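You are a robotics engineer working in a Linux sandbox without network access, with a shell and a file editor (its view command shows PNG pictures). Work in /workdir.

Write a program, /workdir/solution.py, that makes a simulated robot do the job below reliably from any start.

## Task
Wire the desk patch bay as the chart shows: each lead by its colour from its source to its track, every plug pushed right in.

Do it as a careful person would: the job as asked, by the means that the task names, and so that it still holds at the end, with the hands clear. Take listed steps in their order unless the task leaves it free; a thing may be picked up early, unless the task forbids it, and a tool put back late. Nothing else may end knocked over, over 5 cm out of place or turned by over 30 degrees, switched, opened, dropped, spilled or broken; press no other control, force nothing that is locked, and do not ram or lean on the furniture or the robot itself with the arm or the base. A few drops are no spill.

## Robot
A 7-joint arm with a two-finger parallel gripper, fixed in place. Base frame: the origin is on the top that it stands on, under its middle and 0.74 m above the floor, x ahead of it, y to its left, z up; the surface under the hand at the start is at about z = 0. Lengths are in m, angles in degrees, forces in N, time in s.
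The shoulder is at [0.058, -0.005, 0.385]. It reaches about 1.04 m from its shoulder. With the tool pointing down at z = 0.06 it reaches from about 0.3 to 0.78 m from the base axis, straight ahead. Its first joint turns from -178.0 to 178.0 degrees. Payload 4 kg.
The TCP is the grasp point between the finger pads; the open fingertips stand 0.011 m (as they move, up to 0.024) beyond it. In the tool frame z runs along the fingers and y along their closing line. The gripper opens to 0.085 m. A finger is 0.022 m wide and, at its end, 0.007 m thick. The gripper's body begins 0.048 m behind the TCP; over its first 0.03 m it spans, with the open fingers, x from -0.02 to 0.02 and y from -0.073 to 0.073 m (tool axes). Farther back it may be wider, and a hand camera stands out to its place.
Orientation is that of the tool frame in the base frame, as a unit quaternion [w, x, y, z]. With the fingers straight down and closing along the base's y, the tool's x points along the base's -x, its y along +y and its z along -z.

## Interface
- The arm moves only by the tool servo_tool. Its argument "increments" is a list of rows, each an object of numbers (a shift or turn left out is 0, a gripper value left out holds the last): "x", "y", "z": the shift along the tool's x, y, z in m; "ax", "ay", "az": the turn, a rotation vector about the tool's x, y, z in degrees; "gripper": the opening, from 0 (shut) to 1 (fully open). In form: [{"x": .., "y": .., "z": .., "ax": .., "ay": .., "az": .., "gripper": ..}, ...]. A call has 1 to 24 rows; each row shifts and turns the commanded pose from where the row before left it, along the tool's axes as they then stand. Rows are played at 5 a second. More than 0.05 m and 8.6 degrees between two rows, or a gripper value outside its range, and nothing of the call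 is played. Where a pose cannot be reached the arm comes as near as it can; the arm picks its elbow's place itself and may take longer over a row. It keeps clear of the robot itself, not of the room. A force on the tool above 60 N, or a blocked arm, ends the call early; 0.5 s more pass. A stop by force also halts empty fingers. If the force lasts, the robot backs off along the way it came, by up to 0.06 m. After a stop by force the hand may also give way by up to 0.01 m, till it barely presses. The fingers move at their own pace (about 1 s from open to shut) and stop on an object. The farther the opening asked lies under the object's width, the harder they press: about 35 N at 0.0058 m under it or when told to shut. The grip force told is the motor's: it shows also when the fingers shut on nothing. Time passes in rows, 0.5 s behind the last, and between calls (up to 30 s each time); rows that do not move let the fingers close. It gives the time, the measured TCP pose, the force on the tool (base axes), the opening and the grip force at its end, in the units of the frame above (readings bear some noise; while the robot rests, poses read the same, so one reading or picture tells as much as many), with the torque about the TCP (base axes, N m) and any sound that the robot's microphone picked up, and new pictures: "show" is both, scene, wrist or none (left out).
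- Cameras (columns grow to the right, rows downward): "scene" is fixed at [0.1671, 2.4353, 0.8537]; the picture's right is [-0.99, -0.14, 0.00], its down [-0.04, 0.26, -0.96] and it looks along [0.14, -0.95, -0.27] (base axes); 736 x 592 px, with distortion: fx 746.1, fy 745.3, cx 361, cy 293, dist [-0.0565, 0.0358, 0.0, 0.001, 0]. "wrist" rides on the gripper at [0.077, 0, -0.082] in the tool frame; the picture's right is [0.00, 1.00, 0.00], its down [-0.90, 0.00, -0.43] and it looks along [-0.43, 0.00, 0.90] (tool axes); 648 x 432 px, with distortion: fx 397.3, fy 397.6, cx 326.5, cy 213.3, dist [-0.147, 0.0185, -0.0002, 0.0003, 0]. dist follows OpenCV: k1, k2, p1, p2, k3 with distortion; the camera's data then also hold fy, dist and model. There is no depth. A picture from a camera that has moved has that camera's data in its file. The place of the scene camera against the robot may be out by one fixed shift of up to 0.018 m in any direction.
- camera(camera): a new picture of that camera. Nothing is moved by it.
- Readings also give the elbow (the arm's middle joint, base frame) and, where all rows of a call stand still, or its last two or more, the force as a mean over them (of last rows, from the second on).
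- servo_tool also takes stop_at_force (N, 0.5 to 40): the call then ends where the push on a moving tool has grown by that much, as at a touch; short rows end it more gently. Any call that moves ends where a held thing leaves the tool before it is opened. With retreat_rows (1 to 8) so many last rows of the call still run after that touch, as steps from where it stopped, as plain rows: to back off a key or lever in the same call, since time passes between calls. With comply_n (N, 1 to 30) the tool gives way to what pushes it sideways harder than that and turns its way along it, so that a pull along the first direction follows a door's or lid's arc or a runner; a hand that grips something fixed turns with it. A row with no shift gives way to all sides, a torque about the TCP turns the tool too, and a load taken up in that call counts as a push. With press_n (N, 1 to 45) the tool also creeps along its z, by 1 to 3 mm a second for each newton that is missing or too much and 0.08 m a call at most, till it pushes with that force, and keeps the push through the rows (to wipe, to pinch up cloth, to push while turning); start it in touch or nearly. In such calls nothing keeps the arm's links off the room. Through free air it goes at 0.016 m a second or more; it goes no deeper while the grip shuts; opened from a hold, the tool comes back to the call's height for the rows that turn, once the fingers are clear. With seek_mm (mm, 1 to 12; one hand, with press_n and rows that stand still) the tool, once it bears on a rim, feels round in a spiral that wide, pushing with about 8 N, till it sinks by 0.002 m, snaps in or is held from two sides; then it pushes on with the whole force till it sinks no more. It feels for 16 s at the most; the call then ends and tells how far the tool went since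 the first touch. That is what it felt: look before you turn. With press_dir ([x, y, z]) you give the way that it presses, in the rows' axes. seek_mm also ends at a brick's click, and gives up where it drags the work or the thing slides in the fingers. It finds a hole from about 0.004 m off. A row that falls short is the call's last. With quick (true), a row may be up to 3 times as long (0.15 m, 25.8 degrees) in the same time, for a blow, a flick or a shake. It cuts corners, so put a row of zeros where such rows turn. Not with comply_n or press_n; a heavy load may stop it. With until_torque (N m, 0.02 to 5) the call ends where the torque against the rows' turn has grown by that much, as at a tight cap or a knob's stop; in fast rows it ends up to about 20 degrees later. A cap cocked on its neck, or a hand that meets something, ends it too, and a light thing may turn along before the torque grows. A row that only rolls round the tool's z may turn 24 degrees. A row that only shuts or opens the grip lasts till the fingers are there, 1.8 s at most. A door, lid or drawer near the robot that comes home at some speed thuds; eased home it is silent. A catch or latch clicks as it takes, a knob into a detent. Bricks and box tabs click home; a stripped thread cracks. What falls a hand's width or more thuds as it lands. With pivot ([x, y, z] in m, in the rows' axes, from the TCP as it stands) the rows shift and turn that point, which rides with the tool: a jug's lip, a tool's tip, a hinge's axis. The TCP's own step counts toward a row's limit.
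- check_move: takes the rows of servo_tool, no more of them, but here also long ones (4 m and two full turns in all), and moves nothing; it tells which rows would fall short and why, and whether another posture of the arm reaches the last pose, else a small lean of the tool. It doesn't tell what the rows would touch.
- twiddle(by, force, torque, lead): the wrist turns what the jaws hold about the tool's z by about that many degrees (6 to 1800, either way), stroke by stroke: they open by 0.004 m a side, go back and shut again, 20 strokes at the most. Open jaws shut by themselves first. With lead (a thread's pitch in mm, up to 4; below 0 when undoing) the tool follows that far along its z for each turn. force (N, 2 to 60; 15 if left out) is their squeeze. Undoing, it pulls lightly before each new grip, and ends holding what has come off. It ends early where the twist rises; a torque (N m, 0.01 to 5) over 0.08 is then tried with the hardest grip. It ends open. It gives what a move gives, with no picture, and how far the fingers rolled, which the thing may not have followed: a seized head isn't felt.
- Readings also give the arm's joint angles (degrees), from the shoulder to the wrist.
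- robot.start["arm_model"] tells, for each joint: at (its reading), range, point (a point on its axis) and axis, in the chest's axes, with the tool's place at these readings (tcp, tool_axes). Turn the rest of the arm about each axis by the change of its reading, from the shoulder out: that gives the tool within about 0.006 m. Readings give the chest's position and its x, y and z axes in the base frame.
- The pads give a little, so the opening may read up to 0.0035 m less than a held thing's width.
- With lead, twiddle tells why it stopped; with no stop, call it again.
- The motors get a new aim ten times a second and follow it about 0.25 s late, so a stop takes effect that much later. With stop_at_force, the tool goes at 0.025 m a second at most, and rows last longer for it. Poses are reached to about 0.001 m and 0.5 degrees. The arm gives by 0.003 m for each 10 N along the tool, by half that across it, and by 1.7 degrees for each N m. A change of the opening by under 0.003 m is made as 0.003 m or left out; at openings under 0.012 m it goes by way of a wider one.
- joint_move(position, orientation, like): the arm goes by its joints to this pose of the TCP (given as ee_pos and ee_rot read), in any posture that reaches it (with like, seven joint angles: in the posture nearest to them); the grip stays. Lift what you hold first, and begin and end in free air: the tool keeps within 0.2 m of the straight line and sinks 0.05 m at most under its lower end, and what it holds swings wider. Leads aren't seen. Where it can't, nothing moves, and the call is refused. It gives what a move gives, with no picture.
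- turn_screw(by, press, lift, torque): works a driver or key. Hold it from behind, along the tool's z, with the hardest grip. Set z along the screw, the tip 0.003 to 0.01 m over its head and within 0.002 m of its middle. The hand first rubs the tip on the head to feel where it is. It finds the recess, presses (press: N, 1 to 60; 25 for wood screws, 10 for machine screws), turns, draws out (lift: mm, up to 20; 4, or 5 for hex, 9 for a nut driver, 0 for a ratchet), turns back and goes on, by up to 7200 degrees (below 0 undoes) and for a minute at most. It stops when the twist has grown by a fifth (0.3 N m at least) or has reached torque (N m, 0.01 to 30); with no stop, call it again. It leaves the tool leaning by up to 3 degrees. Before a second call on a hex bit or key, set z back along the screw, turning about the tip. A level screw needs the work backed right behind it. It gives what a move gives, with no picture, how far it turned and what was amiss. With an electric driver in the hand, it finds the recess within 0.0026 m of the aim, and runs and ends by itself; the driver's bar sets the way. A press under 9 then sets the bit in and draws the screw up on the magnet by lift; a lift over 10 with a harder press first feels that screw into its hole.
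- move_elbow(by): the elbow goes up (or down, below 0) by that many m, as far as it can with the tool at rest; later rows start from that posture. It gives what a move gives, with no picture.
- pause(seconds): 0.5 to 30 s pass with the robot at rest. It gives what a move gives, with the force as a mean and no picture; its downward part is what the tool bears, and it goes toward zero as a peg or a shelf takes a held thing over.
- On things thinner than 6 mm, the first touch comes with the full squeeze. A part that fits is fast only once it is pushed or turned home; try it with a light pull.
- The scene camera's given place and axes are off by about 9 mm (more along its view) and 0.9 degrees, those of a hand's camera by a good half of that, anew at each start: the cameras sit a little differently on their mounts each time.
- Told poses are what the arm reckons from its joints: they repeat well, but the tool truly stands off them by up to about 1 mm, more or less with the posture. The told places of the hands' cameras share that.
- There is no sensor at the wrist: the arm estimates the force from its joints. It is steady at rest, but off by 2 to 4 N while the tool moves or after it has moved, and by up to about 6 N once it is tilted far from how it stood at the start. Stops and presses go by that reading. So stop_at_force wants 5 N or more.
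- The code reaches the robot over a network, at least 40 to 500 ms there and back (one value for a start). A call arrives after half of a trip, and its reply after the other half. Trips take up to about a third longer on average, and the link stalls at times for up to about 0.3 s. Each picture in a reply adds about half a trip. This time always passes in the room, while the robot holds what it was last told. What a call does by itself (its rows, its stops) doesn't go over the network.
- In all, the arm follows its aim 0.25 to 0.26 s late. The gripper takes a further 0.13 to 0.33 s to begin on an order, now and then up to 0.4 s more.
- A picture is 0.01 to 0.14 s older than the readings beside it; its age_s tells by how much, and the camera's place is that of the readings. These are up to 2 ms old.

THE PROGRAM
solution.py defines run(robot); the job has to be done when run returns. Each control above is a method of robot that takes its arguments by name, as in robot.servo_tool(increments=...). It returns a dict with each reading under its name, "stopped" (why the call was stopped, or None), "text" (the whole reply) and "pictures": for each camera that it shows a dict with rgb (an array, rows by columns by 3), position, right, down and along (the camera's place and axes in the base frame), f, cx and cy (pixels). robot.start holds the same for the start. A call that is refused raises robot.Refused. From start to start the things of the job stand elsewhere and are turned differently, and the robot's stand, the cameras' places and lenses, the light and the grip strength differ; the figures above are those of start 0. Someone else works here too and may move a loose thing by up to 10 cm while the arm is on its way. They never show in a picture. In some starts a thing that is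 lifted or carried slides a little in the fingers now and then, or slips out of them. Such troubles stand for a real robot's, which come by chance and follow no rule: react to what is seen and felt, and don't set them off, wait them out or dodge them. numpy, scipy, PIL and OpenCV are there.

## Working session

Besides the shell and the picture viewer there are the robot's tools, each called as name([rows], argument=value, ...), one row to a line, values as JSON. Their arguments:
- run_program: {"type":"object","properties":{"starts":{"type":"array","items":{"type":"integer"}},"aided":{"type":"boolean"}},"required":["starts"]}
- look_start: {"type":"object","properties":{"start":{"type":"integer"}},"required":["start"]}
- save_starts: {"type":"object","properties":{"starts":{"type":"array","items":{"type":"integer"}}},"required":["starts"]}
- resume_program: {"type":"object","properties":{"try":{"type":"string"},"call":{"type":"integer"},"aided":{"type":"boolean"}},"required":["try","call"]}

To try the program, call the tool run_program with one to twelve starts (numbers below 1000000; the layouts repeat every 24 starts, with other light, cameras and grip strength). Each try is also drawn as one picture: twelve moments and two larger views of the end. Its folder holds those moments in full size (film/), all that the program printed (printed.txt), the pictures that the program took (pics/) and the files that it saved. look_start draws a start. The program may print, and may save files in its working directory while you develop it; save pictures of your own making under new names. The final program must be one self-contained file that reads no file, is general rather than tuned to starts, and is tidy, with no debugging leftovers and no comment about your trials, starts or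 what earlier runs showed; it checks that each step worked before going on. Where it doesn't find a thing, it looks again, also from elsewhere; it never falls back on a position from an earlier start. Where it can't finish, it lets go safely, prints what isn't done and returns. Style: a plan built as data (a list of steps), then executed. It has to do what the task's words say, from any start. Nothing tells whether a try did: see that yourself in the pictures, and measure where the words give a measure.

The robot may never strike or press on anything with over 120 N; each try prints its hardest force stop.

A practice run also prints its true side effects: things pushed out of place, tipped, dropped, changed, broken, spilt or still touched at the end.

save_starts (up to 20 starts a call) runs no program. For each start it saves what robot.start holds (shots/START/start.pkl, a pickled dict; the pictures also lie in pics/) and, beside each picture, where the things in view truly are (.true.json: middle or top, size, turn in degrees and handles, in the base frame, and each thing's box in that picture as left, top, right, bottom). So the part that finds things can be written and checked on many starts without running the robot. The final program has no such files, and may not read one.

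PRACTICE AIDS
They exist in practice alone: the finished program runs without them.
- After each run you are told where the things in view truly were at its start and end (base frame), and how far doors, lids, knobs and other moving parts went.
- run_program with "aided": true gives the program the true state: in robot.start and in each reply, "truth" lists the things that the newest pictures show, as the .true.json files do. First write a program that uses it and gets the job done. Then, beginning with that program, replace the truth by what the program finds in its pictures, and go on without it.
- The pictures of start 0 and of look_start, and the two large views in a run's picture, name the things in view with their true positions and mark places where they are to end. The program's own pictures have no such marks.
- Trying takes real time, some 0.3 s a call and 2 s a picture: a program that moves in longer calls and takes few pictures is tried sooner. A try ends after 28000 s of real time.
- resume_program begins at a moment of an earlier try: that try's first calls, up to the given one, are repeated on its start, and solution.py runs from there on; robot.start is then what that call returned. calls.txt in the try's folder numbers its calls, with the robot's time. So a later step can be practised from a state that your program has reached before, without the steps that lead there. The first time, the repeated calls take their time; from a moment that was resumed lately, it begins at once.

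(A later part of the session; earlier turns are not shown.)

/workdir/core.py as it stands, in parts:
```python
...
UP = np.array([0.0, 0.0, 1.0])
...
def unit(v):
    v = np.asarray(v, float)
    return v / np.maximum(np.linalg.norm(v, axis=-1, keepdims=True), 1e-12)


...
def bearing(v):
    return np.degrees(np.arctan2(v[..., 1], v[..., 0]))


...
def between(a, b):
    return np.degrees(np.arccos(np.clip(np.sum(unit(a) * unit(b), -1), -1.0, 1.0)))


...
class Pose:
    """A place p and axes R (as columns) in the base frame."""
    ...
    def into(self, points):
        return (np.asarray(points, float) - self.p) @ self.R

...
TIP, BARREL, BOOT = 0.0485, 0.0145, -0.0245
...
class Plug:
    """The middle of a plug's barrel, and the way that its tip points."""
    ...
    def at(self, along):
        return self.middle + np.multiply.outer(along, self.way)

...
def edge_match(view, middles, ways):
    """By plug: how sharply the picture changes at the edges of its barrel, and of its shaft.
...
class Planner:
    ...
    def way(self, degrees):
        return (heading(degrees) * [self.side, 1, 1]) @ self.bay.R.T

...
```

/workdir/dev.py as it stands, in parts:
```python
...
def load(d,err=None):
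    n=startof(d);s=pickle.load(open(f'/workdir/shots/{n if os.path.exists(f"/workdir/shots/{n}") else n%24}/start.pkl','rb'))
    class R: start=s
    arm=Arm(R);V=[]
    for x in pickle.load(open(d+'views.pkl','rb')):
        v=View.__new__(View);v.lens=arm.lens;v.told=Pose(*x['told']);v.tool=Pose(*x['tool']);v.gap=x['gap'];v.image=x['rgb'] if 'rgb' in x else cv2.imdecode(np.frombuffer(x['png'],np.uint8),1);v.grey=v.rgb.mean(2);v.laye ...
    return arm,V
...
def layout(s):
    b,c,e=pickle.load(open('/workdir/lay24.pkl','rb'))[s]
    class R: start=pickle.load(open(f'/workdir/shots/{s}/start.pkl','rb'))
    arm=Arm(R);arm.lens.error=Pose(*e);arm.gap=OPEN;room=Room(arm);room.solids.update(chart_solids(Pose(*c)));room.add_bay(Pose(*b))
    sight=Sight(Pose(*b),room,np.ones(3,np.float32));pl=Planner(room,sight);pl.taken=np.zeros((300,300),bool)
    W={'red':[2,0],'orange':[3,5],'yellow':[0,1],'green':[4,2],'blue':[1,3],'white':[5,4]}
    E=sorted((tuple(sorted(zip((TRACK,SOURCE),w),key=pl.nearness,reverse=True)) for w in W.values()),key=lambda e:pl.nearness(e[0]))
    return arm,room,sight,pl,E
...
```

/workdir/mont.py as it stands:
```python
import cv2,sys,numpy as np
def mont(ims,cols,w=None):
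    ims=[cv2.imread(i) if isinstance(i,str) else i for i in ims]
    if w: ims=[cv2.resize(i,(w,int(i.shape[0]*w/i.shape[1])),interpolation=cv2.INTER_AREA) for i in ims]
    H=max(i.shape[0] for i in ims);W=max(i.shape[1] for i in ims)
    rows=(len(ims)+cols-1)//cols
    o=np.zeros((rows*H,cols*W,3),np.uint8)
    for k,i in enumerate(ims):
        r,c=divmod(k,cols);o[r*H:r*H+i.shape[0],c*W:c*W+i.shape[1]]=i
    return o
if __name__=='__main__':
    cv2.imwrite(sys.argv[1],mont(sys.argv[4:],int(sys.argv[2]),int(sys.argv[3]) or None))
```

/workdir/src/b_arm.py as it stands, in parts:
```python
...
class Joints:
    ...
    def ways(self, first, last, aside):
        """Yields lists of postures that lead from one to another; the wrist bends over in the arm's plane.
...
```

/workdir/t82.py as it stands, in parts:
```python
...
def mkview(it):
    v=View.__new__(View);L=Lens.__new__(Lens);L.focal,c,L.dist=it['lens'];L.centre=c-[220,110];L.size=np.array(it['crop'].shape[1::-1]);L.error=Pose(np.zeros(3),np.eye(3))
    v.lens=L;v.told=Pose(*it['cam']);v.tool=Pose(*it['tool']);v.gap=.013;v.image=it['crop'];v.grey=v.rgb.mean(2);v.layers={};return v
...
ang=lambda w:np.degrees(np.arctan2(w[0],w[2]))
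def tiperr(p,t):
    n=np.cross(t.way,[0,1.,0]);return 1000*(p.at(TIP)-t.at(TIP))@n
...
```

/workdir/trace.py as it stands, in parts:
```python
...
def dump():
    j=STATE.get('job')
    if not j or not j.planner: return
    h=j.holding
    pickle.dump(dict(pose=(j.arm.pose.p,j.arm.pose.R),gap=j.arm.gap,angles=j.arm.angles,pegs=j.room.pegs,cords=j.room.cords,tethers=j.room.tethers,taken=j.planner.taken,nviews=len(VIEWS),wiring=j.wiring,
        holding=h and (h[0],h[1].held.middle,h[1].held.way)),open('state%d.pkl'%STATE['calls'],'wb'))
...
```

```bash
cd /workdir && cat > t84.py <<'EOF'
from t82 import *
def clean(s):
    """true (centre, angle) by item"""
    out=[];ref=None
    for it in s['items']:
        tool=Pose(*it['tool']);c=tool.out(it['mid']+it['way']*.012)
        T=[t for t in it['truth'] if np.linalg.norm(c-t['centre'])<.015]
        if not T or it['after']: out.append(None);continue
        t=T[0];C=tool.into(t['centre']);down=-UP@tool.R
        # angle from the tilt: way=(sin a,0,cos a), way.down=cos(tilt)
        A=np.arange(0,80,.25);W=np.stack([np.sin(np.radians(A)),0*A,np.cos(np.radians(A))],1)
        miss=np.abs(between(W,down)-t['tilt'])
        if t['tilt']>88.5: miss=np.minimum(miss,np.abs(between(W,down)-(180-t['tilt'])))
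        if ref is None: guess=ang(it['way'])
        else:
            n=np.array([np.cos(np.radians(ref[1])),0,-np.sin(np.radians(ref[1]))]);guess=ref[1]+np.degrees((C-ref[0])@n/.018)
        a=A[np.argmin(miss+.2*np.abs(A-guess))]
        if ref is None: ref=C,a
        w=np.array([np.sin(np.radians(a)),0,np.cos(np.radians(a))]);out.append(Plug(C-w*.012,w))
    return out
if __name__=='__main__':
    D=[];E=[];F=[]
    for i,s in enumerate(S):
        T=clean(s)
        if T[0] is None or s['items'][0]['hover']: continue
        p0=Plug(s['items'][0]['mid'],s['items'][0]['way']);F.append((ang(p0.way)-ang(T[0].way),tiperr(p0,T[0])))
        row=[]
        for it,t in zip(s['items'],T):
            if t is not None and it['hover']:
                p=Plug(it['mid'],it['way']);D.append(ang(t.way)-ang(T[0].way));E.append((ang(p.way)-ang(t.way),tiperr(p,t),tiperr(p0,t)));row.append(D[-1])
        if row and np.abs(row).max()>3: print(i,s['run'],'first',ang(T[0].way).round(1),np.round(row,1),[round(ang(it['way'])) for it in s['items']])
    D,E,F=map(np.array,(D,E,F));q=[1,10,50,90,99]
    print(len(F),'first est err',np.percentile(F,q,axis=0).T)
    print(len(D),'true change',np.percentile(D,q));print('hover err (ang, tip, tip of first est)',np.percentile(E,q,axis=0).T)
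EOF
timeout 200 python3 t84.py
```

```text
2 037_start12 first 40.5 [3.8 6.  3.5] [40, 41, 45, 51, 47]
3 037_start12 first 43.8 [5.3 6. ] [45, 52, 52]
7 037_start12 first 42.8 [4.5 4.2] [44, 49, 49, 49]
15 037_start13 first 40.0 [-1.5  4. ] [41, 46, 46, 47]
23 037_start13 first 46.5 [3.5 4. ] [48, 52, 51, 52]
24 037_start13 first 40.5 [7.5] [49, 51]
45 037_start18 first 43.0 [3.2 4. ] [43, 49, 47, 46]
56 037_start18 first 43.0 [3.8 5.2] [43, 45, 48, 49]
97 043_start0 first 36.5 [5.2 5.2 6. ] [38, 43, 43, 41, 42]
99 043_start13 first 45.0 [1.  3.2] [47, 50, 50, 51]
112 043_start18 first 41.8 [4.  5.5] [42, 44, 46, 46]
113 043_start18 first 44.5 [ 3.8 -0.5] [46, 45, 45]
118 043_start18 first 40.0 [1.8 4.2] [41, 43, 42, 43]
119 043_start18 first 30.2 [2.8 5.5 3.8] [31, 35, 37, 37]
120 043_start18 first 42.2 [3.  3.2 3.  3.2] [42, 32, 32, 33, 49, 48]
122 043_start18 first 35.2 [3.  2.5 3.  2.5 3.2] [36, 39, 43, 39, 37, 40, 40]
125 043_start2 first 42.8 [4.2 4.5] [45, 45, 46]
132 043_start2 first 38.8 [2.  7.5 3.5] [41, 45, 45, 45]
136 043_start2 first 34.0 [-1.3  3.7  3.   3.   3.   2.7] [35, 38, 48, 42, 40, 52, 53]
164 045_start31 first 42.2 [2.5 6. ] [44, 44, 45, 46]
165 045_start31 first 44.8 [1.  4.3] [46, 47, 47]
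166 045_start31 first 40.2 [-19.5 -19.8 -19.8] [43, 21, 20, 21, 21]
175 045_start31 first 50.3 [5.2 4.5 2.7] [54, 52, 53, 52, 52]
194 045_start43 first 40.8 [2.  2.2 6.2] [42, 44, 45, 45, 45]
201 045_start43 first 50.0 [2.2 3.  3.2] [48, 55, 55, 57, 55]
202 045_start43 first 45.0 [3.  0.2] [46, 46, 46]
212 045_start45 first 33.2 [8.5 8.5 9.2] [34, 43, 46, 45, 42]
216 045_start45 first 45.0 [3.  2.5 2.8] [47, 47, 51, 52, 51]
220 045_start46 first 42.8 [10.  10.5] [44, 54, 56, 56]
225 045_start46 first 45.8 [ 3.  -0.2  5. ] [47, 48, 48, 48]
232 045_start46 first 32.2 [2.5 3.3 2.5] [33, 35, 35, 35, 34]
233 045_start46 first 41.5 [4.2 4.  7.2] [43, 47, 47, 47]
239 045_start47 first 42.8 [1.2 0.5 6.3 1. ] [43, 40, 46, 47, 47]
253 048_start43 first 52.2 [3.5] [53, 52, 53]
255 048_start43 first 41.5 [3.8 3.5 4.  3. ] [41, 43, 45, 46, 51, 49]
257 048_start43 first 41.0 [7.5 7.8 7.5] [41, 50, 52, 53, 53]
263 048_start45 first 40.8 [4.2 4.  4.8 4.8] [43, 42, 51, 49, 49, 49]
270 048_start9 first 52.0 [1.  4.7] [54, 55, 56]
225 first est err [[-0.6947  0.1455  1.1112  2.2509  3.3038]
 [-2.0787 -0.9875 -0.236   0.746   1.5001]]
454 true change [-1.5    -0.25    0.75    3.75    8.1025]
hover err (ang, tip, tip of first est) [[-3.616  -0.2826  2.2925  4.6586  9.1279]
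 [-6.4751 -2.78   -0.5274  1.3972  4.0613]
 [-2.9744 -0.8026  0.2616  3.2744  7.9495]]
```

```bash
cd /workdir && cat > t85.py <<'EOF'
from t84 import *
ANG=np.arange(-25,20.1,.5);AL=np.arange(-.002,.00201,.0002);AC=np.arange(-.002,.00201,.001)
G=np.array(list(itertools.product(ANG,AL,AC)))
out=[]
for i,s in enumerate(S):
    T=clean(s)
    if T[0] is None or s['items'][0]['hover']: continue
    it0=s['items'][0];p0=Plug(it0['mid'],it0['way']);a0=ang(p0.way)
    for k,(it,t) in enumerate(zip(s['items'],T)):
        if t is None or k==0: continue
        v=mkview(it);e=Plug(it['mid'],it['way'])
        a=np.radians(a0+G[:,0]);ways=unit(np.stack([np.sin(a),0*a+e.way[1],np.cos(a)],1))
        piv=p0.at(-.006)*[1,0,1]+e.at(-.006)*[0,1,0];n=np.cross([0,1.,0],p0.way)
        mids=piv+ways*(.006+G[:,1:2])+G[:,2:3]*n
        b,sh=edge_match(v,v.tool.out(mids),ways@v.tool.R.T)
        nt=np.cross(t.way,[0,1.,0]);err=1000*(mids+ways*TIP-t.at(TIP))@nt
        out.append(dict(i=i,k=k,hover=it['hover'],b=np.float16(b),sh=np.float16(sh),err=np.float16(err),old=tiperr(e,t),olda=ang(e.way)-a0,true=ang(t.way)-ang(T[0].way)))
pickle.dump((G,out),open('grid.pkl','wb'));print(len(out))
EOF
timeout 500 python3 t85.py
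cat > t86.py <<'EOF'
import pickle,numpy as np,itertools
G,O=pickle.load(open('grid.pkl','rb'));O=[o for o in O if o['hover']]
B=np.float32([o['b'] for o in O]);SH=np.float32([o['sh'] for o in O]);ERR=np.float32([o['err'] for o in O])
def rep(n,e):
    e=np.array(e);print(n,'mean %.2f rms %.2f >2.5: %d >3.5: %d >5: %d'%(e.mean(),np.sqrt((e**2).mean()),(abs(e)>2.5).sum(),(abs(e)>3.5).sum(),(abs(e)>5).sum()))
rep('old',[o['old'] for o in O]);R=[]
for ws,w,sa,sl,sc in itertools.product((0,.5,1),(.05,.1,.2,.4),(2,4,8),(.0002,.0005,.0015),(.0003,.001)):
    pr=w*(np.log1p(((G[:,0]-.5)/sa)**2)+np.log1p((G[:,1]/sl)**2)+np.log1p((G[:,2]/sc)**2))
    e=ERR[np.arange(len(O)),(B+ws*SH-np.float32(pr)).argmax(1)];R.append(((e**2).mean(),(ws,w,sa,sl,sc),e))
for r in sorted(R,key=lambda r:r[0])[:15]: rep(r[1],r[2])
EOF
timeout 500 python3 t86.py
```

```text
555
old mean -0.60 rms 2.50 >2.5: 75 >3.5: 35 >5: 12
(1, 0.1, 2, 0.0015, 0.0003) mean -0.28 rms 1.61 >2.5: 48 >3.5: 20 >5: 3
(0.5, 0.1, 2, 0.0015, 0.0003) mean -0.25 rms 1.62 >2.5: 47 >3.5: 20 >5: 4
(1, 0.1, 2, 0.0005, 0.001) mean -0.21 rms 1.62 >2.5: 49 >3.5: 23 >5: 3
(1, 0.1, 2, 0.0015, 0.001) mean -0.23 rms 1.63 >2.5: 51 >3.5: 20 >5: 3
(1, 0.1, 2, 0.0005, 0.0003) mean -0.25 rms 1.63 >2.5: 52 >3.5: 23 >5: 3
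(1, 0.1, 2, 0.0002, 0.0003) mean -0.17 rms 1.64 >2.5: 53 >3.5: 23 >5: 3
(1, 0.2, 4, 0.0015, 0.001) mean -0.30 rms 1.65 >2.5: 52 >3.5: 22 >5: 3
(1, 0.2, 4, 0.0015, 0.0003) mean -0.29 rms 1.66 >2.5: 53 >3.5: 23 >5: 3
(0.5, 0.1, 2, 0.0015, 0.001) mean -0.16 rms 1.66 >2.5: 50 >3.5: 22 >5: 5
(1, 0.1, 2, 0.0002, 0.001) mean -0.14 rms 1.67 >2.5: 52 >3.5: 23 >5: 4
(1, 0.2, 2, 0.0015, 0.0003) mean 0.09 rms 1.68 >2.5: 47 >3.5: 21 >5: 7
(1, 0.2, 2, 0.0015, 0.001) mean 0.11 rms 1.69 >2.5: 47 >3.5: 21 >5: 7
(0.5, 0.1, 2, 0.0005, 0.0003) mean -0.15 rms 1.69 >2.5: 52 >3.5: 27 >5: 6
(0.5, 0.1, 2, 0.0005, 0.001) mean -0.09 rms 1.70 >2.5: 50 >3.5: 29 >5: 6
(1, 0.4, 8, 0.0015, 0.0003) mean -0.30 rms 1.72 >2.5: 63 >3.5: 29 >5: 3
```

```bash
cd /workdir && cat t78.py && timeout 500 python3 t78.py 11; cat src/g_room*
```

```text
from dev import *
import sys
for L in map(int,sys.argv[1:]):
    arm,room,sight,pl,E=layout(L)
    print('layout',L,'bay',pl.bay.p,bearing(pl.bay.R[:,0]),'side',pl.side,'shoulder in bay',pl.bay.into(arm.joints.shoulder))
    for e in E:
        t=time.time();pl.known.clear()
        o=[]
        for s in e:
            for a in (30,40,55):
                en=pl.entries(s,held_at(a));ok=[k for k,v in en.items() if v<30]
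                o.append('%s a%d: %d best %d/%.1f'%(name(pl,s),a,len(ok),min(en,key=en.get),min(en.values())))
        rc=pl.rest_costs(e)
        f=pl.to_first(e,CURL[e[0][0]],40)
        print(' | '.join(o),'\n   rests',{k:round(float(v),1) for k,v in rc.items()},'first',[round(float(x[0]),1) for x in f],flush=True)
        for s in e: room.pegs[s]=pl.mouth(s)+PEG
layout 11 bay [0.3109 0.1791 0.045 ] -89.88397348446948 side 1.0 shoulder in bay [ 0.1787 -0.2513  0.3398]
S1 a30: 58 best 0/0.0 | S1 a40: 56 best 0/0.0 | S1 a55: 28 best 0/0.3 | T0 a30: 57 best 0/0.0 | T0 a40: 55 best 0/0.0 | T0 a55: 42 best 0/0.2 
   rests {(-1, 278): 4.2, (-1, 268): 2.2, (-1, 288): 13.3, (-1, 258): 2.4} first [2.2]
T2 a30: 48 best 0/0.0 | T2 a40: 48 best 5/0.0 | T2 a55: 4 best 60/0.3 | S0 a30: 58 best 0/0.0 | S0 a40: 42 best 0/0.0 | S0 a55: 12 best 10/0.3 
   rests {(1, 245): 27.6, (1, 235): 19.4, (1, 255): 35.2, (1, 265): 35.6, (1, 275): 36.4, (1, 225): 4.8} first [1.2]
S3 a30: 51 best 0/0.0 | S3 a40: 42 best 40/0.0 | S3 a55: 6 best 220/0.3 | T1 a30: 34 best 260/0.0 | T1 a40: 19 best 80/0.2 | T1 a55: 3 best 75/0.6 
   rests {(-1, 278): 19.9, (-1, 268): 5.4, (-1, 288): 13.5, (-1, 258): 4.5} first [21.8]
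T4 a30: 42 best 0/0.0 | T4 a40: 36 best 20/0.0 | T4 a55: 10 best 195/0.3 | S2 a30: 36 best 260/0.0 | S2 a40: 20 best 260/0.0 | S2 a55: 0 best 230/101.3 
   rests {(1, 245): 35.0, (1, 235): 35.2, (1, 255): 35.2, (1, 265): 35.6, (1, 275): 36.4, (1, 225): 35.6} first []
S5 a30: 47 best 0/0.0 | S5 a40: 39 best 180/0.0 | S5 a55: 19 best 180/0.2 | T3 a30: 27 best 260/0.0 | T3 a40: 11 best 285/0.5 | T3 a55: 0 best 40/101.4 
   rests {(-1, 278): 29.9, (-1, 268): 25.2, (-1, 288): 35.2, (-1, 258): 30.5} first [25.0]
T5 a30: 35 best 240/0.0 | T5 a40: 19 best 200/0.0 | T5 a55: 9 best 180/0.2 | S4 a30: 32 best 260/0.0 | S4 a40: 14 best 260/0.0 | S4 a55: 1 best 180/2.8 
   rests {(1, 245): 35.0, (1, 235): 35.2, (1, 255): 35.2, (1, 265): 35.6, (1, 275): 36.4, (1, 225): 35.6, (-1, 278): 37.0, (-1, 268): 37.2, (-1, 288): 37.2, (-1, 258): 37.6} first []

# ---------------------------------------------------------------- free room and routes

PLATE = Box((-0.15, -0.22, 0.065), (0.12, 0.22, 0.1))
DANGLE = 0.33
PEG = np.outer([0.0, 0.009, 0.018, 0.028, 0.038], UP)


def nearest(points, things):
    """By point: how far it is from the points of these things."""
    return cKDTree(np.concatenate([[UP * 9.0], *things])).query(points)[0]


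class Room:
    """What the hand has to keep clear of: solids, standing plugs, and the cables between them."""

    def __init__(self, arm):
        self.arm = arm
        shoulder = arm.joints.shoulder
        self.solids = {"plate": PLATE,
                       "column": Box(flat(shoulder) - [0.05, 0.05, 0], shoulder + [0.05, 0.05, 0.06])}
        self.pegs, self.cords, self.tethers = {}, {}, {}
        self.shapes = {}
        self.front = np.zeros(3)
        self.perch = flat(shoulder) + unit(flat(arm.pose.p - shoulder)) * 0.46

    def add_bay(self, bay):
        self.solids.update(bay_solids(bay))
        foot, self.front = flat(self.arm.joints.shoulder), -bay.R[:, 1]
        self.perch = foot + unit(flat(bay.out((-0.1 * np.sign(bay.into(foot)[0]), -0.25, 0.0))) - foot) * 0.46

    def leads(self):
        return [*self.pegs.values(), *self.cords.values(), *self.tethers.values()]

    def shape(self, gap):
        """The hand's boxes, and points on the outlines of its fingers and of the rest."""
        key = round(gap, 3)
        if key not in self.shapes:
            boxes = hand_boxes(key)
            self.shapes[key] = boxes, [np.concatenate([box.edges(0.012) for box in part])
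                                       for part in (boxes[:4], boxes[4:])]
        return self.shapes[key]

    def clearance(self, p, R, gap):
        """By pose: the room round the fingers (the table left out), and round the rest of the hand."""
        result = []
        for k, outline in enumerate(self.shape(gap)[1]):
            points = outline @ R.transpose(0, 2, 1) + p[:, None]
            least = points[..., 2].min(1) if k else np.full(len(p), 1.0)
            for solid in self.solids.values():
                least = np.minimum(least, solid.distance(points).min(1))
            result.append(least)
        if "chart" in self.solids:
            joints = self.arm.joints
            wrist = p - joints.hand * R[:, :, 2]
            forearm = wrist + np.multiply.outer((0.0, 0.08, 0.16), unit(joints.shoulder + UP * 0.2 - wrist))
            result[1] = np.minimum(result[1], self.solids["chart"].distance(forearm).min(0) - 0.065)
        return result

    def distances(self, p, R, gap, things):
        """By pose and by point of these things: its distance from the hand."""
        points = np.concatenate([[UP * 9.0], *things])
        local = (points - p[:, None]) @ R
        return np.min([box.distance(local) for box in self.shape(gap)[0]], 0)

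    def brush(self, p, R, gap):
        """By pose: how much the hand is in the way of the cables."""
        return np.sqrt(ramp(self.distances(p, R, gap, self.cords.values()), 0.015, -0.01).sum(1) + 1) - 1

    def passable(self, path, gap, hang, things):
        """Whether a path is within easy reach and free."""
        p, R = stacked(along_path(path, 0.025, 8))
        ease = self.arm.joints.ease(p, R)
        return ease.min() >= min(0.0, ease[0] - 2, ease[-1] - 2) and self.free(p, R, gap, hang, things)

    def free(self, p, R, gap, hang, things):
        """Whether the hand, and what hangs so far below it, keep their distance at these poses."""
        rooms = [(np.minimum(np.minimum(*self.clearance(p, R, gap)), p[:, 2] - PAD_END), 0.025),
                 (self.distances(p, R, gap, things).min(1), 0.035)]
        if hang:
            below = p[:, None] - UP * np.linspace(0.05, hang - 0.03, 10)[:, None]
            rooms += [(nearest(below, things).min(1), 0.09), (self.solids["bay"].distance(below).min(1), 0.06),
                      (self.solids["column"].distance(below).min(1), 0.09)]
        return all(room.min() >= min(margin, room[0] - 0.004, room[-1] - 0.004) for room, margin in rooms)

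    def eased(self, path):
        """The path with the hand leaning in or out where the arm would not reach it well."""
        joints, leans = self.arm.joints, np.arange(-40, 41, 10)
        options = [Pose(pose.p, turn(np.cross(UP, pose.p - joints.shoulder), lean) @ pose.R)
                   for pose in path for lean in leans]
        cost = joints.strain(*stacked(options)).reshape(len(path), -1) + np.abs(leans) / 20
        return [options[k * len(leans) + best] for k, best in enumerate(cost.argmin(1))]

    def raised(self, pose, height, hang=0.0):
        """The pose lifted to a height, and drawn in or out to where the arm reaches it well.

        With a dangling lead the hand also comes upright, as far as the wrist allows.
        """
        joints = self.arm.joints
        pose = pose + UP * max(height - pose.p[2], 0.0)
        if hang:
            down = unit(unit(flat(pose.p - joints.shoulder)) * 0.55 * ramp(height, 0.42, 0.6) - UP)
            pose = Pose(pose.p, turn(np.cross(pose.R[:, 2], down), between(pose.R[:, 2], down)) @ pose.R)
        wrist = pose.p - joints.hand * pose.R[:, 2] - joints.shoulder
        near, far = (np.sqrt(max(r ** 2 - wrist[2] ** 2, 0.03)) for r in (0.36, 0.69))
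        near = max(near, 0.1 + np.sqrt(max(joints.lower ** 2 - (joints.upper - wrist[2]) ** 2, 0.0)))
        out = np.linalg.norm(wrist[:2])
        pose = pose + unit(flat(wrist)) * (np.clip(out, near, far) - out)
        return pose if joints.ease(*stacked([pose]))[0] > 2 else self.eased([pose])[0]

    def arc(self, start, goal, long_way):
        """Poses from start to goal that carry the wrist round the robot and turn the hand evenly."""
        joints = self.arm.joints

        def parts(pose):
            wrist = pose.p - joints.hand * pose.R[:, 2] - joints.shoulder
            R = turn(UP, -bearing(wrist)) @ pose.R
            tilt = unit(np.cross(-UP, R[:, 2])) * between(-UP, R[:, 2])
            yaw = bearing(Rotation.from_rotvec(-tilt, degrees=True).apply(R[:, 0]))
            return np.array([bearing(wrist), yaw, *tilt, np.linalg.norm(wrist[:2]), wrist[2]])

        first = parts(start)
        change = parts(goal) - first
        change[:2] = wrap(change[:2])
        change[1] -= 360 * np.sign(change[1]) * long_way
        count = max(int(np.abs(change[:5]).max() // 30) + 1, 4)
        poses = []
        for v in first + np.arange(1, count + 1)[:, None] / count * change:
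            R = (turn(UP, v[0]) @ Rotation.from_rotvec(v[2:5], degrees=True).as_matrix()
                 @ axes(-UP, heading(v[1])))
            wrist = joints.shoulder + heading(v[0]) * v[5] + UP * v[6]
            poses.append(Pose(wrist + joints.hand * R[:, 2], R))
        return poses

    def routes(self, start, goal, gap, hang):
        """Yields free paths from start to goal, the lowest and most direct first.

        Last come those that brush past cables on the way up or down.
        """
        leads, pegs, brushing = self.leads(), self.pegs.values(), []
        shapes = [(height, 0.0, 0.0) for height in (0.0, 0.16, 0.3, 0.42)]
        if hang:
            shapes = [(hang + extra, bow, hang) for extra in (0.04, 0.11, 0.18) for bow in (0.0, 0.08, 0.16)]
            shapes += [(hang + extra, 0.08, 0.0) for extra in (0.18, 0.11, 0.04)]
        for (height, bow, below), long_way in itertools.product(shapes, (False, True)):
            a, b = (self.raised(q, height, hang) if height else q for q in (start, goal))
            arc = self.arc(a, b, long_way)
            arc = [pose + self.front * bow * np.sin(np.pi * (k + 1) / len(arc)) for k, pose in enumerate(arc)]
            if self.passable([start, a, *arc, goal], gap, below, leads):
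                yield long_way, [a, *arc, goal]
            elif height >= 0.3:
                brushing.append((long_way, [a, *arc], below))
        for long_way, top, below in brushing:
            if self.passable(top, gap, below, leads) and all(
                    self.passable(leg, gap, 0.0, pegs) for leg in ([start, top[0]], [top[-1], goal])):
                yield long_way, [*top, goal]

    def best_routes(self, start, goal, gap, hang):
        """Yields a few of the routes, those that turn the hand the long way round last."""
        later, count = [], 0
        for long_way, route in self.routes(start, goal, gap, hang):
            count += not long_way
            if long_way:
                later.append(route)
            elif count <= 3:
                yield route
            if count >= 3 and len(later) >= 3:
                break
        yield from later[:3]

    def drive(self, goal, then, hang, margin=0.0):
        """Goes to goal without a change of posture, if the poses in then can follow."""
        arm = self.arm
        for _ in range(2):
            route = next((route for route in self.best_routes(arm.pose, goal, arm.gap, hang)
                          if arm.can_follow([*route, *then], margin)), None)
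            if route is None:
                break
            if arm.follow(route, step=0.025 if hang else 0.045):
                return True
        return False

    def perched(self, pose):
        """The pose in free air where the arm may swing to another posture, turned like this one."""
        turned = bearing(self.perch - self.arm.joints.shoulder) - bearing(pose.p - self.arm.joints.shoulder)
        return Pose(self.perch + UP * 0.45, axes(-UP, heading(bearing(pose.R[:, 1]) + 90 + turned)))

    def travel(self, goal, then=(), hang=0.0):
        """Goes to goal in a posture from which the poses in then can be followed.

        hang is the length of what dangles from the hand.
        """
        for margin in (COMFORT, 0.0) if then else (0.0,):
            postures = (posture for perch in (self.raised(goal, 0.42, hang), self.perched(goal))
                        for route in self.best_routes(perch, goal, self.arm.gap, hang)
                        for posture in self.arm.joints.postures([perch, *route, *then], margin))
            if self.drive(goal, then, hang, margin) or any(self.swing(posture, hang) and self.drive(goal, then, hang)
                                                           for posture in itertools.islice(postures, 2)):
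                return True
        return False

    def swing(self, posture, hang):
        """Lifts the hand and goes by the joints to a posture, if the way there is free."""
        arm, joints = self.arm, self.arm.joints
        if arm.pose.p[2] < 0.4:
            arm.follow([arm.pose + UP * 0.06 * (arm.pose.p[2] < 0.25), self.raised(arm.pose, 0.45, hang)], step=0.03)
        for stops in joints.ways(arm.angles, posture, bearing(self.perch - joints.shoulder)):
            legs = zip([arm.angles, *stops], stops)
            p, R = stacked([joints.chain(q)[0] for a, b in legs for q in joints.line(a, b, 5)])
            lowest = min(p[0, 2] - 0.03, 0.36 if hang else 0.2)
            if p[:, 2].min() > lowest and self.free(p, R, arm.gap, 0.0, self.leads()):
                return [arm.swing(stop) for stop in stops][-1]
        return False

    def onward(self, grip, path):
        """The poses from a grip to the end of a path, with a dangling lead and in one posture."""
        for route in self.best_routes(grip.lifted, path[0], 2 * grip.radius, DANGLE):
            poses = [grip.lifted, *route, *path[1:]]
            if self.arm.joints.manage([grip.before, grip.pose, *poses]):
                return poses
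        return None

    def viewpoints(self, target, distances, elevations):
        """Free and reachable tool poses that see target above the fingers, the nearest first."""
        arm = self.arm
        poses = []
        for distance, elevation, side, roll in itertools.product(
                distances, np.radians(elevations), np.arange(0.0, 360.0, 30.0), np.arange(0.0, 360.0, 45.0)):
            way = heading(side) * np.cos(elevation) + UP * np.sin(elevation)
            eye, up = target + way * distance, turn(way, roll) @ -unit(heading(side) - way * (way @ heading(side)))
            if not any(solid.hides(eye, target + way * 0.02) for solid in self.solids.values()):
                poses.append(arm.aimed(eye, target - up * distance * 0.15, up))
        if not poses:
            return []
        p, R = stacked(poses)
        strain = arm.joints.strain(p, R, arm.angles[5] < 0)
        keep = np.flatnonzero((strain < 3) & (p[:, 2] > 0.08) & (R[:, 2, 2] < -0.4))
        cost = (strain + np.linalg.norm(p - arm.pose.p, axis=1) / 0.5
                + [pose.angle_to(arm.pose) / 120 for pose in poses])
        keep = keep[np.argsort(cost[keep])][:250]
        if len(keep):
            room = np.minimum(np.minimum(*self.clearance(p[keep], R[keep], arm.gap)),
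                              self.distances(p[keep], R[keep], arm.gap, self.leads()).min(1))
            keep = keep[room > 0.04]
        return [poses[k] for k in keep]
```

```bash
cd /workdir && cat src/b_arm*; ls shots/11 shots/11/pics; cat > t87.py <<'EOF'
from dev import *
for s in range(24):
    arm,room,sight,pl,E=layout(s)
    sh=pl.bay.into(arm.joints.shoulder)
    print(s,'bay',pl.bay.p,'side',pl.side,'shoulder in bay frame',sh*[pl.side,1,1],'dist %.2f'%np.hypot(*sh[:2]),'bearing %.0f'%bearing(sh*[pl.side,1,1]))
EOF
python3 t87.py
```

```text
# ---------------------------------------------------------------- the robot

FULL_GAP = 0.085
PAD_HALF = 0.011
PAD_END = 0.025
# Degrees that the wrist's joints should keep from their ends.
COMFORT = 10.0
# The robot's own mast, and what lies behind it, from the foot of its chest.
MAST = (-0.4, 0.0, 0.0), (-0.055, 0.188, 1.0)


class Halted(Exception):
    """A step did not work; it may be tried again."""


def hand_boxes(gap):
    """The hand's shape in the tool frame at an opening, the two pads first."""
    g = gap / 2
    end = PAD_END - 0.057 * (1 - np.sqrt(1 - ((g - 0.006) / 0.057) ** 2))
    back = end - PAD_END
    sides = [((-PAD_HALF, g, end - 0.037), (PAD_HALF, g + 0.007, end)),
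             ((-0.009, g + 0.007, end - 0.04), (0.009, g + 0.013, end - 0.006)),
             ((-0.015, g, back - 0.036), (0.015, g + 0.031, back - 0.013)),
             ((-0.019, g, -0.078), (0.019, 0.062 + g / 4, back - 0.036))]
    boxes = [Box(np.multiply(low, (1, s, 1)), np.multiply(high, (1, s, 1)))
             for low, high in sides for s in (1, -1)]
    camera = Pose((0.08, 0, -0.092), turn((0, 1, 0), -25.5))
    return boxes + [Box((-0.019, -0.043, -0.1), (0.019, 0.043, -0.048)),
                    Box((-0.056, -0.018, -0.121), (-0.03, 0.018, -0.082)),
                    Box((-0.016, -0.022, -0.021), (0.016, 0.022, 0.019), camera),
                    Box((-0.06, -0.008, -0.005), (0, 0.008, 0.005), camera),
                    Box((0.03, -0.05, -0.166), (0.079, 0.05, -0.141)),
                    Box((-0.038, -0.026, -0.26), (0.038, 0.026, -0.1)),
                    Box((-0.026, -0.038, -0.26), (0.026, 0.038, -0.1)),
                    Box((-0.046, -0.046, -0.355), (0.046, 0.046, -0.26))]


class Joints:
    """A close model of the arm: a ball joint, an elbow and another ball joint."""

    SWIVELS = np.arange(-60.0, 61.0, 10.0)

    def __init__(self, start):
        model = start["arm_model"]
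        points = np.array(model["point"]) + start["chest position"]
        tcp = np.array(model["tcp"]) + start["chest position"]
        self.shoulder = np.append(points[0, :2], points[1, 2])
        self.upper, self.lower, self.hand = (
            np.linalg.norm(a - b) for a, b in
            ((points[3], points[1]), (points[5], points[3]), (tcp, points[5])))
        self.low, self.high = np.array(model["range"], float).T
        self.at, self.axes, self.points = np.array(model["at"], float), unit(model["axis"]), points
        self.tool = Pose(tcp, np.transpose(model["tool_axes"]))
        self.twists = np.zeros((7, 4, 4))
        self.twists[:, :3, :3] = np.cross(np.eye(3), self.axes[:, None])
        self.twists[:, :3, 3] = np.cross(points, self.axes)
        self.mast = Box(*MAST, Pose(flat(start["chest position"]), np.eye(3)))

    def slack(self, q):
        return np.minimum(q - self.low, self.high - q)

    def line(self, first, last, step):
        """Postures from one to another, at most step degrees apart."""
        count = int(np.abs(last - first).max() // step) + 2
        return np.clip(np.linspace(first, last, count), self.low + 1, self.high - 1)

    def ways(self, first, last, aside):
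        """Yields lists of postures that lead from one to another; the wrist bends over in the arm's plane.

        The later ones turn the arm to the bearing aside before the wrist moves.
        """
        halfways = [([], first + (last - first) * ([share] * 4 + [0.5] * 3)) for share in (0.5, 1.0, 0.0)]
        for more in (0, 25, -25):
            arm = [aside + more, 20, 0, 80]
            halfways.append(([np.append(arm, first[4:])], np.append(arm, (first[4:] + last[4:]) / 2)))
        for before, halfway in halfways:
            if first[5] * last[5] < 0:
                straight = halfway * [1, 1, 0, 1, 0, 0, 1]
                yield [*before, *(straight + np.eye(7)[5] * 25 * np.sign(q[5]) for q in (first, last)), last]
            else:
                yield [*before, halfway, last]

    def chain(self, q):
        """At these joint angles: the tool's pose, the elbow's place, and how each joint moves them."""
        turns = np.radians(q - self.at)[:, None, None]
        links = np.eye(4) + np.sin(turns) * self.twists + (1 - np.cos(turns)) * (self.twists @ self.twists)
        links = np.array(list(itertools.accumulate(links, np.matmul)))
        p, R = links[:, :3, 3], links[:, :3, :3]
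        tool = Pose(p[-1], R[-1]) @ self.tool
        ways, points = (R @ self.axes[..., None])[..., 0], (R @ self.points[..., None])[..., 0] + p
        spins = R @ self.twists[:, :3, :3] @ R.transpose(0, 2, 1)
        moves = spins @ np.stack([tool.p - points, points[3] - points], -1)
        return tool, points[3], np.hstack([moves[..., 0] / self.hand, ways]).T, moves[:, 2, 1] * (np.arange(7) < 3)

    def step(self, q, pose, urge=0.0):
        """Joint angles nearer to a pose, clear of their ends, and by urge with a higher elbow."""
        tool, _, effect, lift = self.chain(q)
        miss = np.append((pose.p - tool.p) / self.hand, cv2.Rodrigues(pose.R @ tool.R.T)[0])
        inverse = np.linalg.solve(effect @ effect.T + 1e-3 * np.eye(6), effect).T
        ends = np.sign((self.low + self.high) / 2 - q) * np.maximum(30 - self.slack(q), 0)
        drift = ends * (0.1 + urge / 2) + lift * urge * 120
        return q + np.degrees(inverse @ miss) + drift - inverse @ (effect @ drift), np.linalg.norm(miss)

    def relaxed(self, q):
        """The posture with the elbow raised if it has sunk to one side, and by how much."""
        pose, elbow, *_ = self.chain(q)
        better = q
        for _ in range(15):
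            better = self.step(better, pose, 1.0)[0]
        gain = self.chain(better)[1][2] - elbow[2]
        return (better, gain) if gain > 0.015 else (q, 0.0)

    def leg(self, q, poses):
        """How many steps of a path may be made before the posture is seen to again."""
        motion = np.cumsum([a.angle_to(b) + 150 * np.linalg.norm(a.p - b.p)
                            for a, b in zip(poses, poses[1:])])
        return int(np.clip(np.sum(motion < min(self.slack(q)[[4, 6]].min() + 20, 110)), 3, 24))

    def track(self, q, path):
        """How many degrees the wrist has to spare as the joints follow a path from a posture; 0 if they can't."""
        poses, spare = along_path(path, 0.03, 7), 180.0
        while len(poses) > 1:
            q = self.relaxed(q)[0]
            count = self.leg(q, poses)
            for pose in poses[1:count + 1]:
                q, miss = self.step(self.step(q, pose)[0], pose)
                if miss > 0.04 or self.slack(q).min() < 3 or q[3] < 19:
                    return 0.0
                spare = min(spare, *self.slack(q)[[4, 6]])
            poses = poses[count:]
        return spare

    def solve(self, p, R):
        """Joint angles by pose, elbow swivel and wrist flip; the reach to spare; the room to the mast."""
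        span = p - self.hand * R[:, :, 2] - self.shoulder
        length = np.linalg.norm(span, axis=1)
        spare = self.upper + self.lower - length
        line = unit(span)
        length = np.clip(length, self.upper - self.lower + 1e-3, self.upper + self.lower - 1e-4)
        ahead = (self.upper ** 2 - self.lower ** 2 + length ** 2) / (2 * length)
        above = unit(UP - line * line[:, 2:])
        swivel = np.radians(self.SWIVELS)[None, :, None]
        aside = above[:, None] * np.cos(swivel) + np.cross(line, above)[:, None] * np.sin(swivel)
        elbow = (line * ahead[:, None])[:, None] + aside * np.sqrt(
            self.upper ** 2 - ahead ** 2)[:, None, None]
        upper, lower = unit(elbow), unit((line * length[:, None])[:, None] - elbow)
        hinge = unit(np.cross(upper, lower))
        lean = np.where(np.sum(flat(upper) * np.cross(hinge, UP), -1) < 0, -1.0, 1.0)
        q1 = bearing(upper * lean[..., None])
        q2 = lean * between(upper, UP)
        pivot = heading(q1 + 90)
        q3 = np.degrees(np.arctan2(np.sum(np.cross(hinge, pivot) * upper, -1),
                                   np.sum(hinge * pivot, -1)))
        forearm = np.stack([np.cross(hinge, lower), hinge, lower], -2)
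        wrist = forearm @ (R * [-1.0, -1.0, 1.0])[:, None]
        q5 = -np.degrees(np.arctan2(wrist[..., 1, 2], wrist[..., 0, 2]))
        q6 = np.degrees(np.arccos(np.clip(wrist[..., 2, 2], -1, 1)))
        q7 = -np.degrees(np.arctan2(wrist[..., 2, 1], -wrist[..., 2, 0]))
        arm = [q1, q2, q3, between(upper, lower)]
        links = self.shoulder + elbow + np.multiply.outer((0.0, 0.1, 0.2, 0.3), lower)
        room = (self.mast.distance(links) - 0.055 - 0.04 * ramp(links[..., 2], 0.68, 0.74)).min(0)
        return np.stack([np.stack(arm + [q5, q6, q7], -1),
                         np.stack(arm + [wrap(q5 + 180), -q6, wrap(q7 + 180)], -1)], 2), spare, room

    def ease(self, p, R):
        """How comfortably each pose is reached, in degrees to spare; below zero it is not."""
        q, spare, room = self.solve(p, R)
        slack = np.minimum(self.slack(q)[..., 0, [1, 3, 5]].min(-1), 3 + 1000 * room)
        slack = (slack - np.maximum(np.abs(self.SWIVELS) - 30, 0) / 3).max(1)
        return np.min([slack - 3, (spare - 0.012) * 1000, self.forward(q) - 6], 0)

    def forward(self, q):
        """By pose: how far the upper arm leans toward the hand. Past upright the shoulder winds up."""
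        return q[:, len(self.SWIVELS) // 2, 0, 1]

    def costs(self, p, R):
        """The joint angles and their cost, by pose, swivel and flip; 100 or more is out of reach."""
        q, spare, room = self.solve(p, R)
        slack = self.slack(q)
        stretch = (np.maximum(1 - spare / 0.06, 0) ** 2 + np.maximum(1.5 - self.forward(q) / 12, 0) ** 2
                   + 100.0 * ((spare < 0.012) | (self.forward(q) < 3)))
        return q, (np.sum(np.maximum(1 - slack / [40, 20, 40, 15, 60, 20, 60], 0) ** 2, -1)
                   + ((self.SWIVELS / 60) ** 2 + stretch[:, None] + 1.5 * ramp(room, 0.03, 0.0)
                      + 100.0 * (room < 0))[..., None]
                   + np.maximum(1 - np.abs(q[..., 5]) / 20, 0) ** 2 + 100.0 * (slack.min(-1) < 3))

    def strain(self, p, R, flipped=None):
        """By pose: the cost of its best posture, with a little more for a flip of the wrist."""
        cost = self.costs(p, R)[1].min(1)
        if flipped is not None:
            cost[:, int(not flipped)] += 1.0
        return cost.min(1)

    def postures(self, path, margin):
        """Yields postures at a path's first pose, the elbow well up, from which the joints can follow it."""
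        q, cost = (part[0] for part in self.costs(*stacked(path[:1])))
        cost = cost + [0.0, 1.0] + (self.SWIVELS[:, None] / 15) ** 2
        for flip in np.argsort(cost.min(0)):
            best = cost[:, flip].argmin()
            if cost[best, flip] < 100 and self.track(q[best, flip], path) > margin:
                yield q[best, flip]

    def manage(self, path, margin=0.0):
        return next(self.postures(path, margin), None) is not None

    def bent_over(self, pose):
        """Two poses at the same place: with the wrist straight, and with it bent the other way."""
        straight = pose.R[:, 2]
        for _ in range(5):
            q = self.solve(pose.p[None], axes(straight, pose.R[:, 0])[None])[0][0, len(self.SWIVELS) // 2, 0]
            straight = unit(straight + self.chain(q * (np.arange(7) < 5))[0].R[:, 2])
        axis, degrees = np.cross(pose.R[:, 2], straight), between(pose.R[:, 2], straight)
        return [Pose(pose.p, turn(axis, degrees + more) @ pose.R) for more in (0, 20)]


class Arm:
    """Moves the tool by poses in the base frame, and takes the hand camera's pictures."""

    def __init__(self, robot):
        self.robot, self.time = robot, robot.start["time_s"]
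        self.note(robot.start)
        self.joints = Joints(robot.start)
        self.lens = Lens(robot.start["pictures"]["wrist"], self.pose)

    def note(self, reply):
        w, x, y, z = reply["ee_rot"]
        self.pose = Pose(reply["ee_pos"], Rotation.from_quat([x, y, z, w]).as_matrix())
        self.gap = reply["finger_gap"]
        self.force = np.array(reply["wrist_force"], float)
        self.angles = np.array(reply["joint angles"], float)
        return reply

    @staticmethod
    def rows(poses):
        rows = []
        for a, b in zip(poses, poses[1:]):
            step = a.inverse() @ b
            values = [*step.p, *Rotation.from_matrix(step.R).as_rotvec(degrees=True)]
            rows.append(dict(zip(("x", "y", "z", "ax", "ay", "az"), map(float, values))))
        return rows

    def servo(self, rows, **options):
        reply = self.robot.servo_tool(increments=rows, **options)
        self.time = reply["time_s"]
        return self.note(reply)

    def play(self, rows):
        stopped = self.servo(rows)["stopped"]
        if stopped:
            raise Halted(f"a move was stopped: {stopped}")

    def follow(self, path, step=0.04, angle=8.0):
        """Goes through the poses with the elbow kept up; False if the arm falls short of them."""
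        poses = along_path([self.pose, *path], step, angle)
        far, misses = len(poses) > 8, 0
        while len(poses) > 1 and misses < 3:
            rise = self.joints.relaxed(self.angles)[1] if far else 0.0
            if rise:
                self.note(self.robot.move_elbow(by=float(rise)))
            count = self.joints.leg(self.angles, poses)
            leg = poses[:count + 1]
            self.play(self.rows(leg))
            apart = [np.linalg.norm(self.pose.p - pose.p) / 0.015 + self.pose.angle_to(pose) / 5 for pose in leg]
            if apart[-1] < 1.5:
                poses = poses[count:]
            else:
                misses += 1
                poses = along_path([self.pose, *poses[min(np.argmin(apart) + 1, len(poses) - 1):]], step, angle)
        return misses < 3

    def move(self, path, **options):
        if not self.follow(path, **options):
            raise Halted("the arm fell short of its way")

    def shift(self, by, step=0.01, **options):
        """Shifts the commanded pose, which under load is not the measured one."""
        return self.servo(self.rows(along_path([self.pose, self.pose + by], step, 8))[:24], **options)

    def can_follow(self, path, margin=0.0):
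        if self.joints.track(self.angles, [self.pose, *path]) <= margin:
            return False
        poses = along_path([self.pose, *path], 0.5, 90)
        while len(poses) > 25:
            detours = [a.angle_to(b) + 200 * np.linalg.norm(a.p - b.p) for a, b in zip(poses, poses[2:])]
            del poses[1 + int(np.argmin(detours))]
        return "robot's body" not in self.robot.check_move(increments=self.rows(poses))["text"]

    def swing(self, posture):
        """Leads the tool the way that it takes when each joint turns evenly to a posture."""
        joints = self.joints
        for stop in joints.line(self.angles, posture, 50)[1:]:
            way = [joints.chain(q)[0] for q in joints.line(self.angles, stop, 7)[1:]]
            rows = self.rows(along_path([self.pose, *way], 0.045, 8))
            for first in range(0, len(rows), 24):
                self.play(rows[first:first + 24])
        return np.abs(self.angles - posture).max() < 45

    def open_to(self, gap):
        return self.servo([{"gripper": float(np.clip(gap / FULL_GAP, 0, 1))}])

    def look(self, wait=1):
        reply = self.servo([{"x": 0.0}] * wait, show="wrist")
        return View(self.lens, reply["pictures"]["wrist"], self.pose, self.gap)

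    def aimed(self, eye, target, up):
        """The tool's pose that puts the camera at eye, on target, with up at the picture's top."""
        down, left, along = axes(np.subtract(target, eye), -np.asarray(up, float)).T
        return Pose(eye, np.column_stack([-left, down, along])) @ self.lens.mount.inverse()

shots/11:
pics
start.pkl

shots/11/pics:
000_scene.json
000_scene.png
000_scene.true.json
000_wrist.json
000_wrist.png
000_wrist.true.json
0 bay [ 0.4791 -0.2098  0.0454] side 1.0 shoulder in bay frame [ 0.419  -0.2097  0.3395] dist 0.47 bearing -27
1 bay [ 0.5868 -0.1473  0.0453] side -1.0 shoulder in bay frame [ 0.4781 -0.2654  0.3395] dist 0.55 bearing -29
2 bay [ 0.5164 -0.0783  0.0458] side -1.0 shoulder in bay frame [ 0.3808 -0.2633  0.339 ] dist 0.46 bearing -35
3 bay [ 0.516  -0.0787  0.0458] side -1.0 shoulder in bay frame [ 0.3792 -0.2652  0.3391] dist 0.46 bearing -35
4 bay [0.523  0.0839 0.0453] side 1.0 shoulder in bay frame [ 0.3854 -0.2697  0.3395] dist 0.47 bearing -35
5 bay [0.5585 0.1202 0.0454] side 1.0 shoulder in bay frame [ 0.4377 -0.2674  0.3395] dist 0.51 bearing -31
6 bay [ 0.53   -0.1609  0.0449] side 1.0 shoulder in bay frame [ 0.47   -0.1615  0.3399] dist 0.50 bearing -19
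7 bay [0.4867 0.1918 0.0453] side 1.0 shoulder in bay frame [ 0.4378 -0.1647  0.3395] dist 0.47 bearing -21
8 bay [0.4875 0.0491 0.0455] side 1.0 shoulder in bay frame [ 0.3383 -0.2659  0.3393] dist 0.43 bearing -38
9 bay [ 0.516  -0.0786  0.0454] side -1.0 shoulder in bay frame [ 0.3775 -0.2676  0.3394] dist 0.46 bearing -35
10 bay [0.471  0.2606 0.0453] side -1.0 shoulder in bay frame [ 0.4105 -0.2613  0.3396] dist 0.49 bearing -32
11 bay [0.3109 0.1791 0.045 ] side 1.0 shoulder in bay frame [ 0.1787 -0.2513  0.3398] dist 0.31 bearing -55
12 bay [0.3091 0.3788 0.0452] side 1.0 shoulder in bay frame [ 0.3786 -0.2493  0.3397] dist 0.45 bearing -33
13 bay [0.3096 0.3804 0.0449] side 1.0 shoulder in bay frame [ 0.3817 -0.2472  0.34  ] dist 0.45 bearing -33
14 bay [0.5576 0.119  0.0454] side 1.0 shoulder in bay frame [ 0.437  -0.266   0.3394] dist 0.51 bearing -31
15 bay [0.3109 0.4299 0.0458] side 1.0 shoulder in bay frame [ 0.4307 -0.2497  0.3391] dist 0.50 bearing -30
16 bay [0.5585 0.1216 0.0457] side 1.0 shoulder in bay frame [ 0.4395 -0.2651  0.3391] dist 0.51 bearing -31
17 bay [0.4861 0.0509 0.045 ] side 1.0 shoulder in bay frame [ 0.343  -0.2579  0.3399] dist 0.43 bearing -37
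18 bay [ 0.5164 -0.077   0.0452] side -1.0 shoulder in bay frame [ 0.3802 -0.2641  0.3396] dist 0.46 bearing -35
19 bay [0.3111 0.3804 0.0456] side 1.0 shoulder in bay frame [ 0.3765 -0.2569  0.3391] dist 0.46 bearing -34
20 bay [ 0.5173 -0.0783  0.0452] side -1.0 shoulder in bay frame [ 0.3796 -0.2669  0.3396] dist 0.46 bearing -35Traceback (most recent call last):
  File "/workdir/t87.py", line 3, in <module>
    arm,room,sight,pl,E=layout(s)
                        ~~~~~~^^^
  File "/workdir/dev.py", line 43, in layout
    b,c,e=pickle.load(open('/workdir/lay24.pkl','rb'))[s]
    ^^^^^
TypeError: cannot unpack non-iterable NoneType object
```

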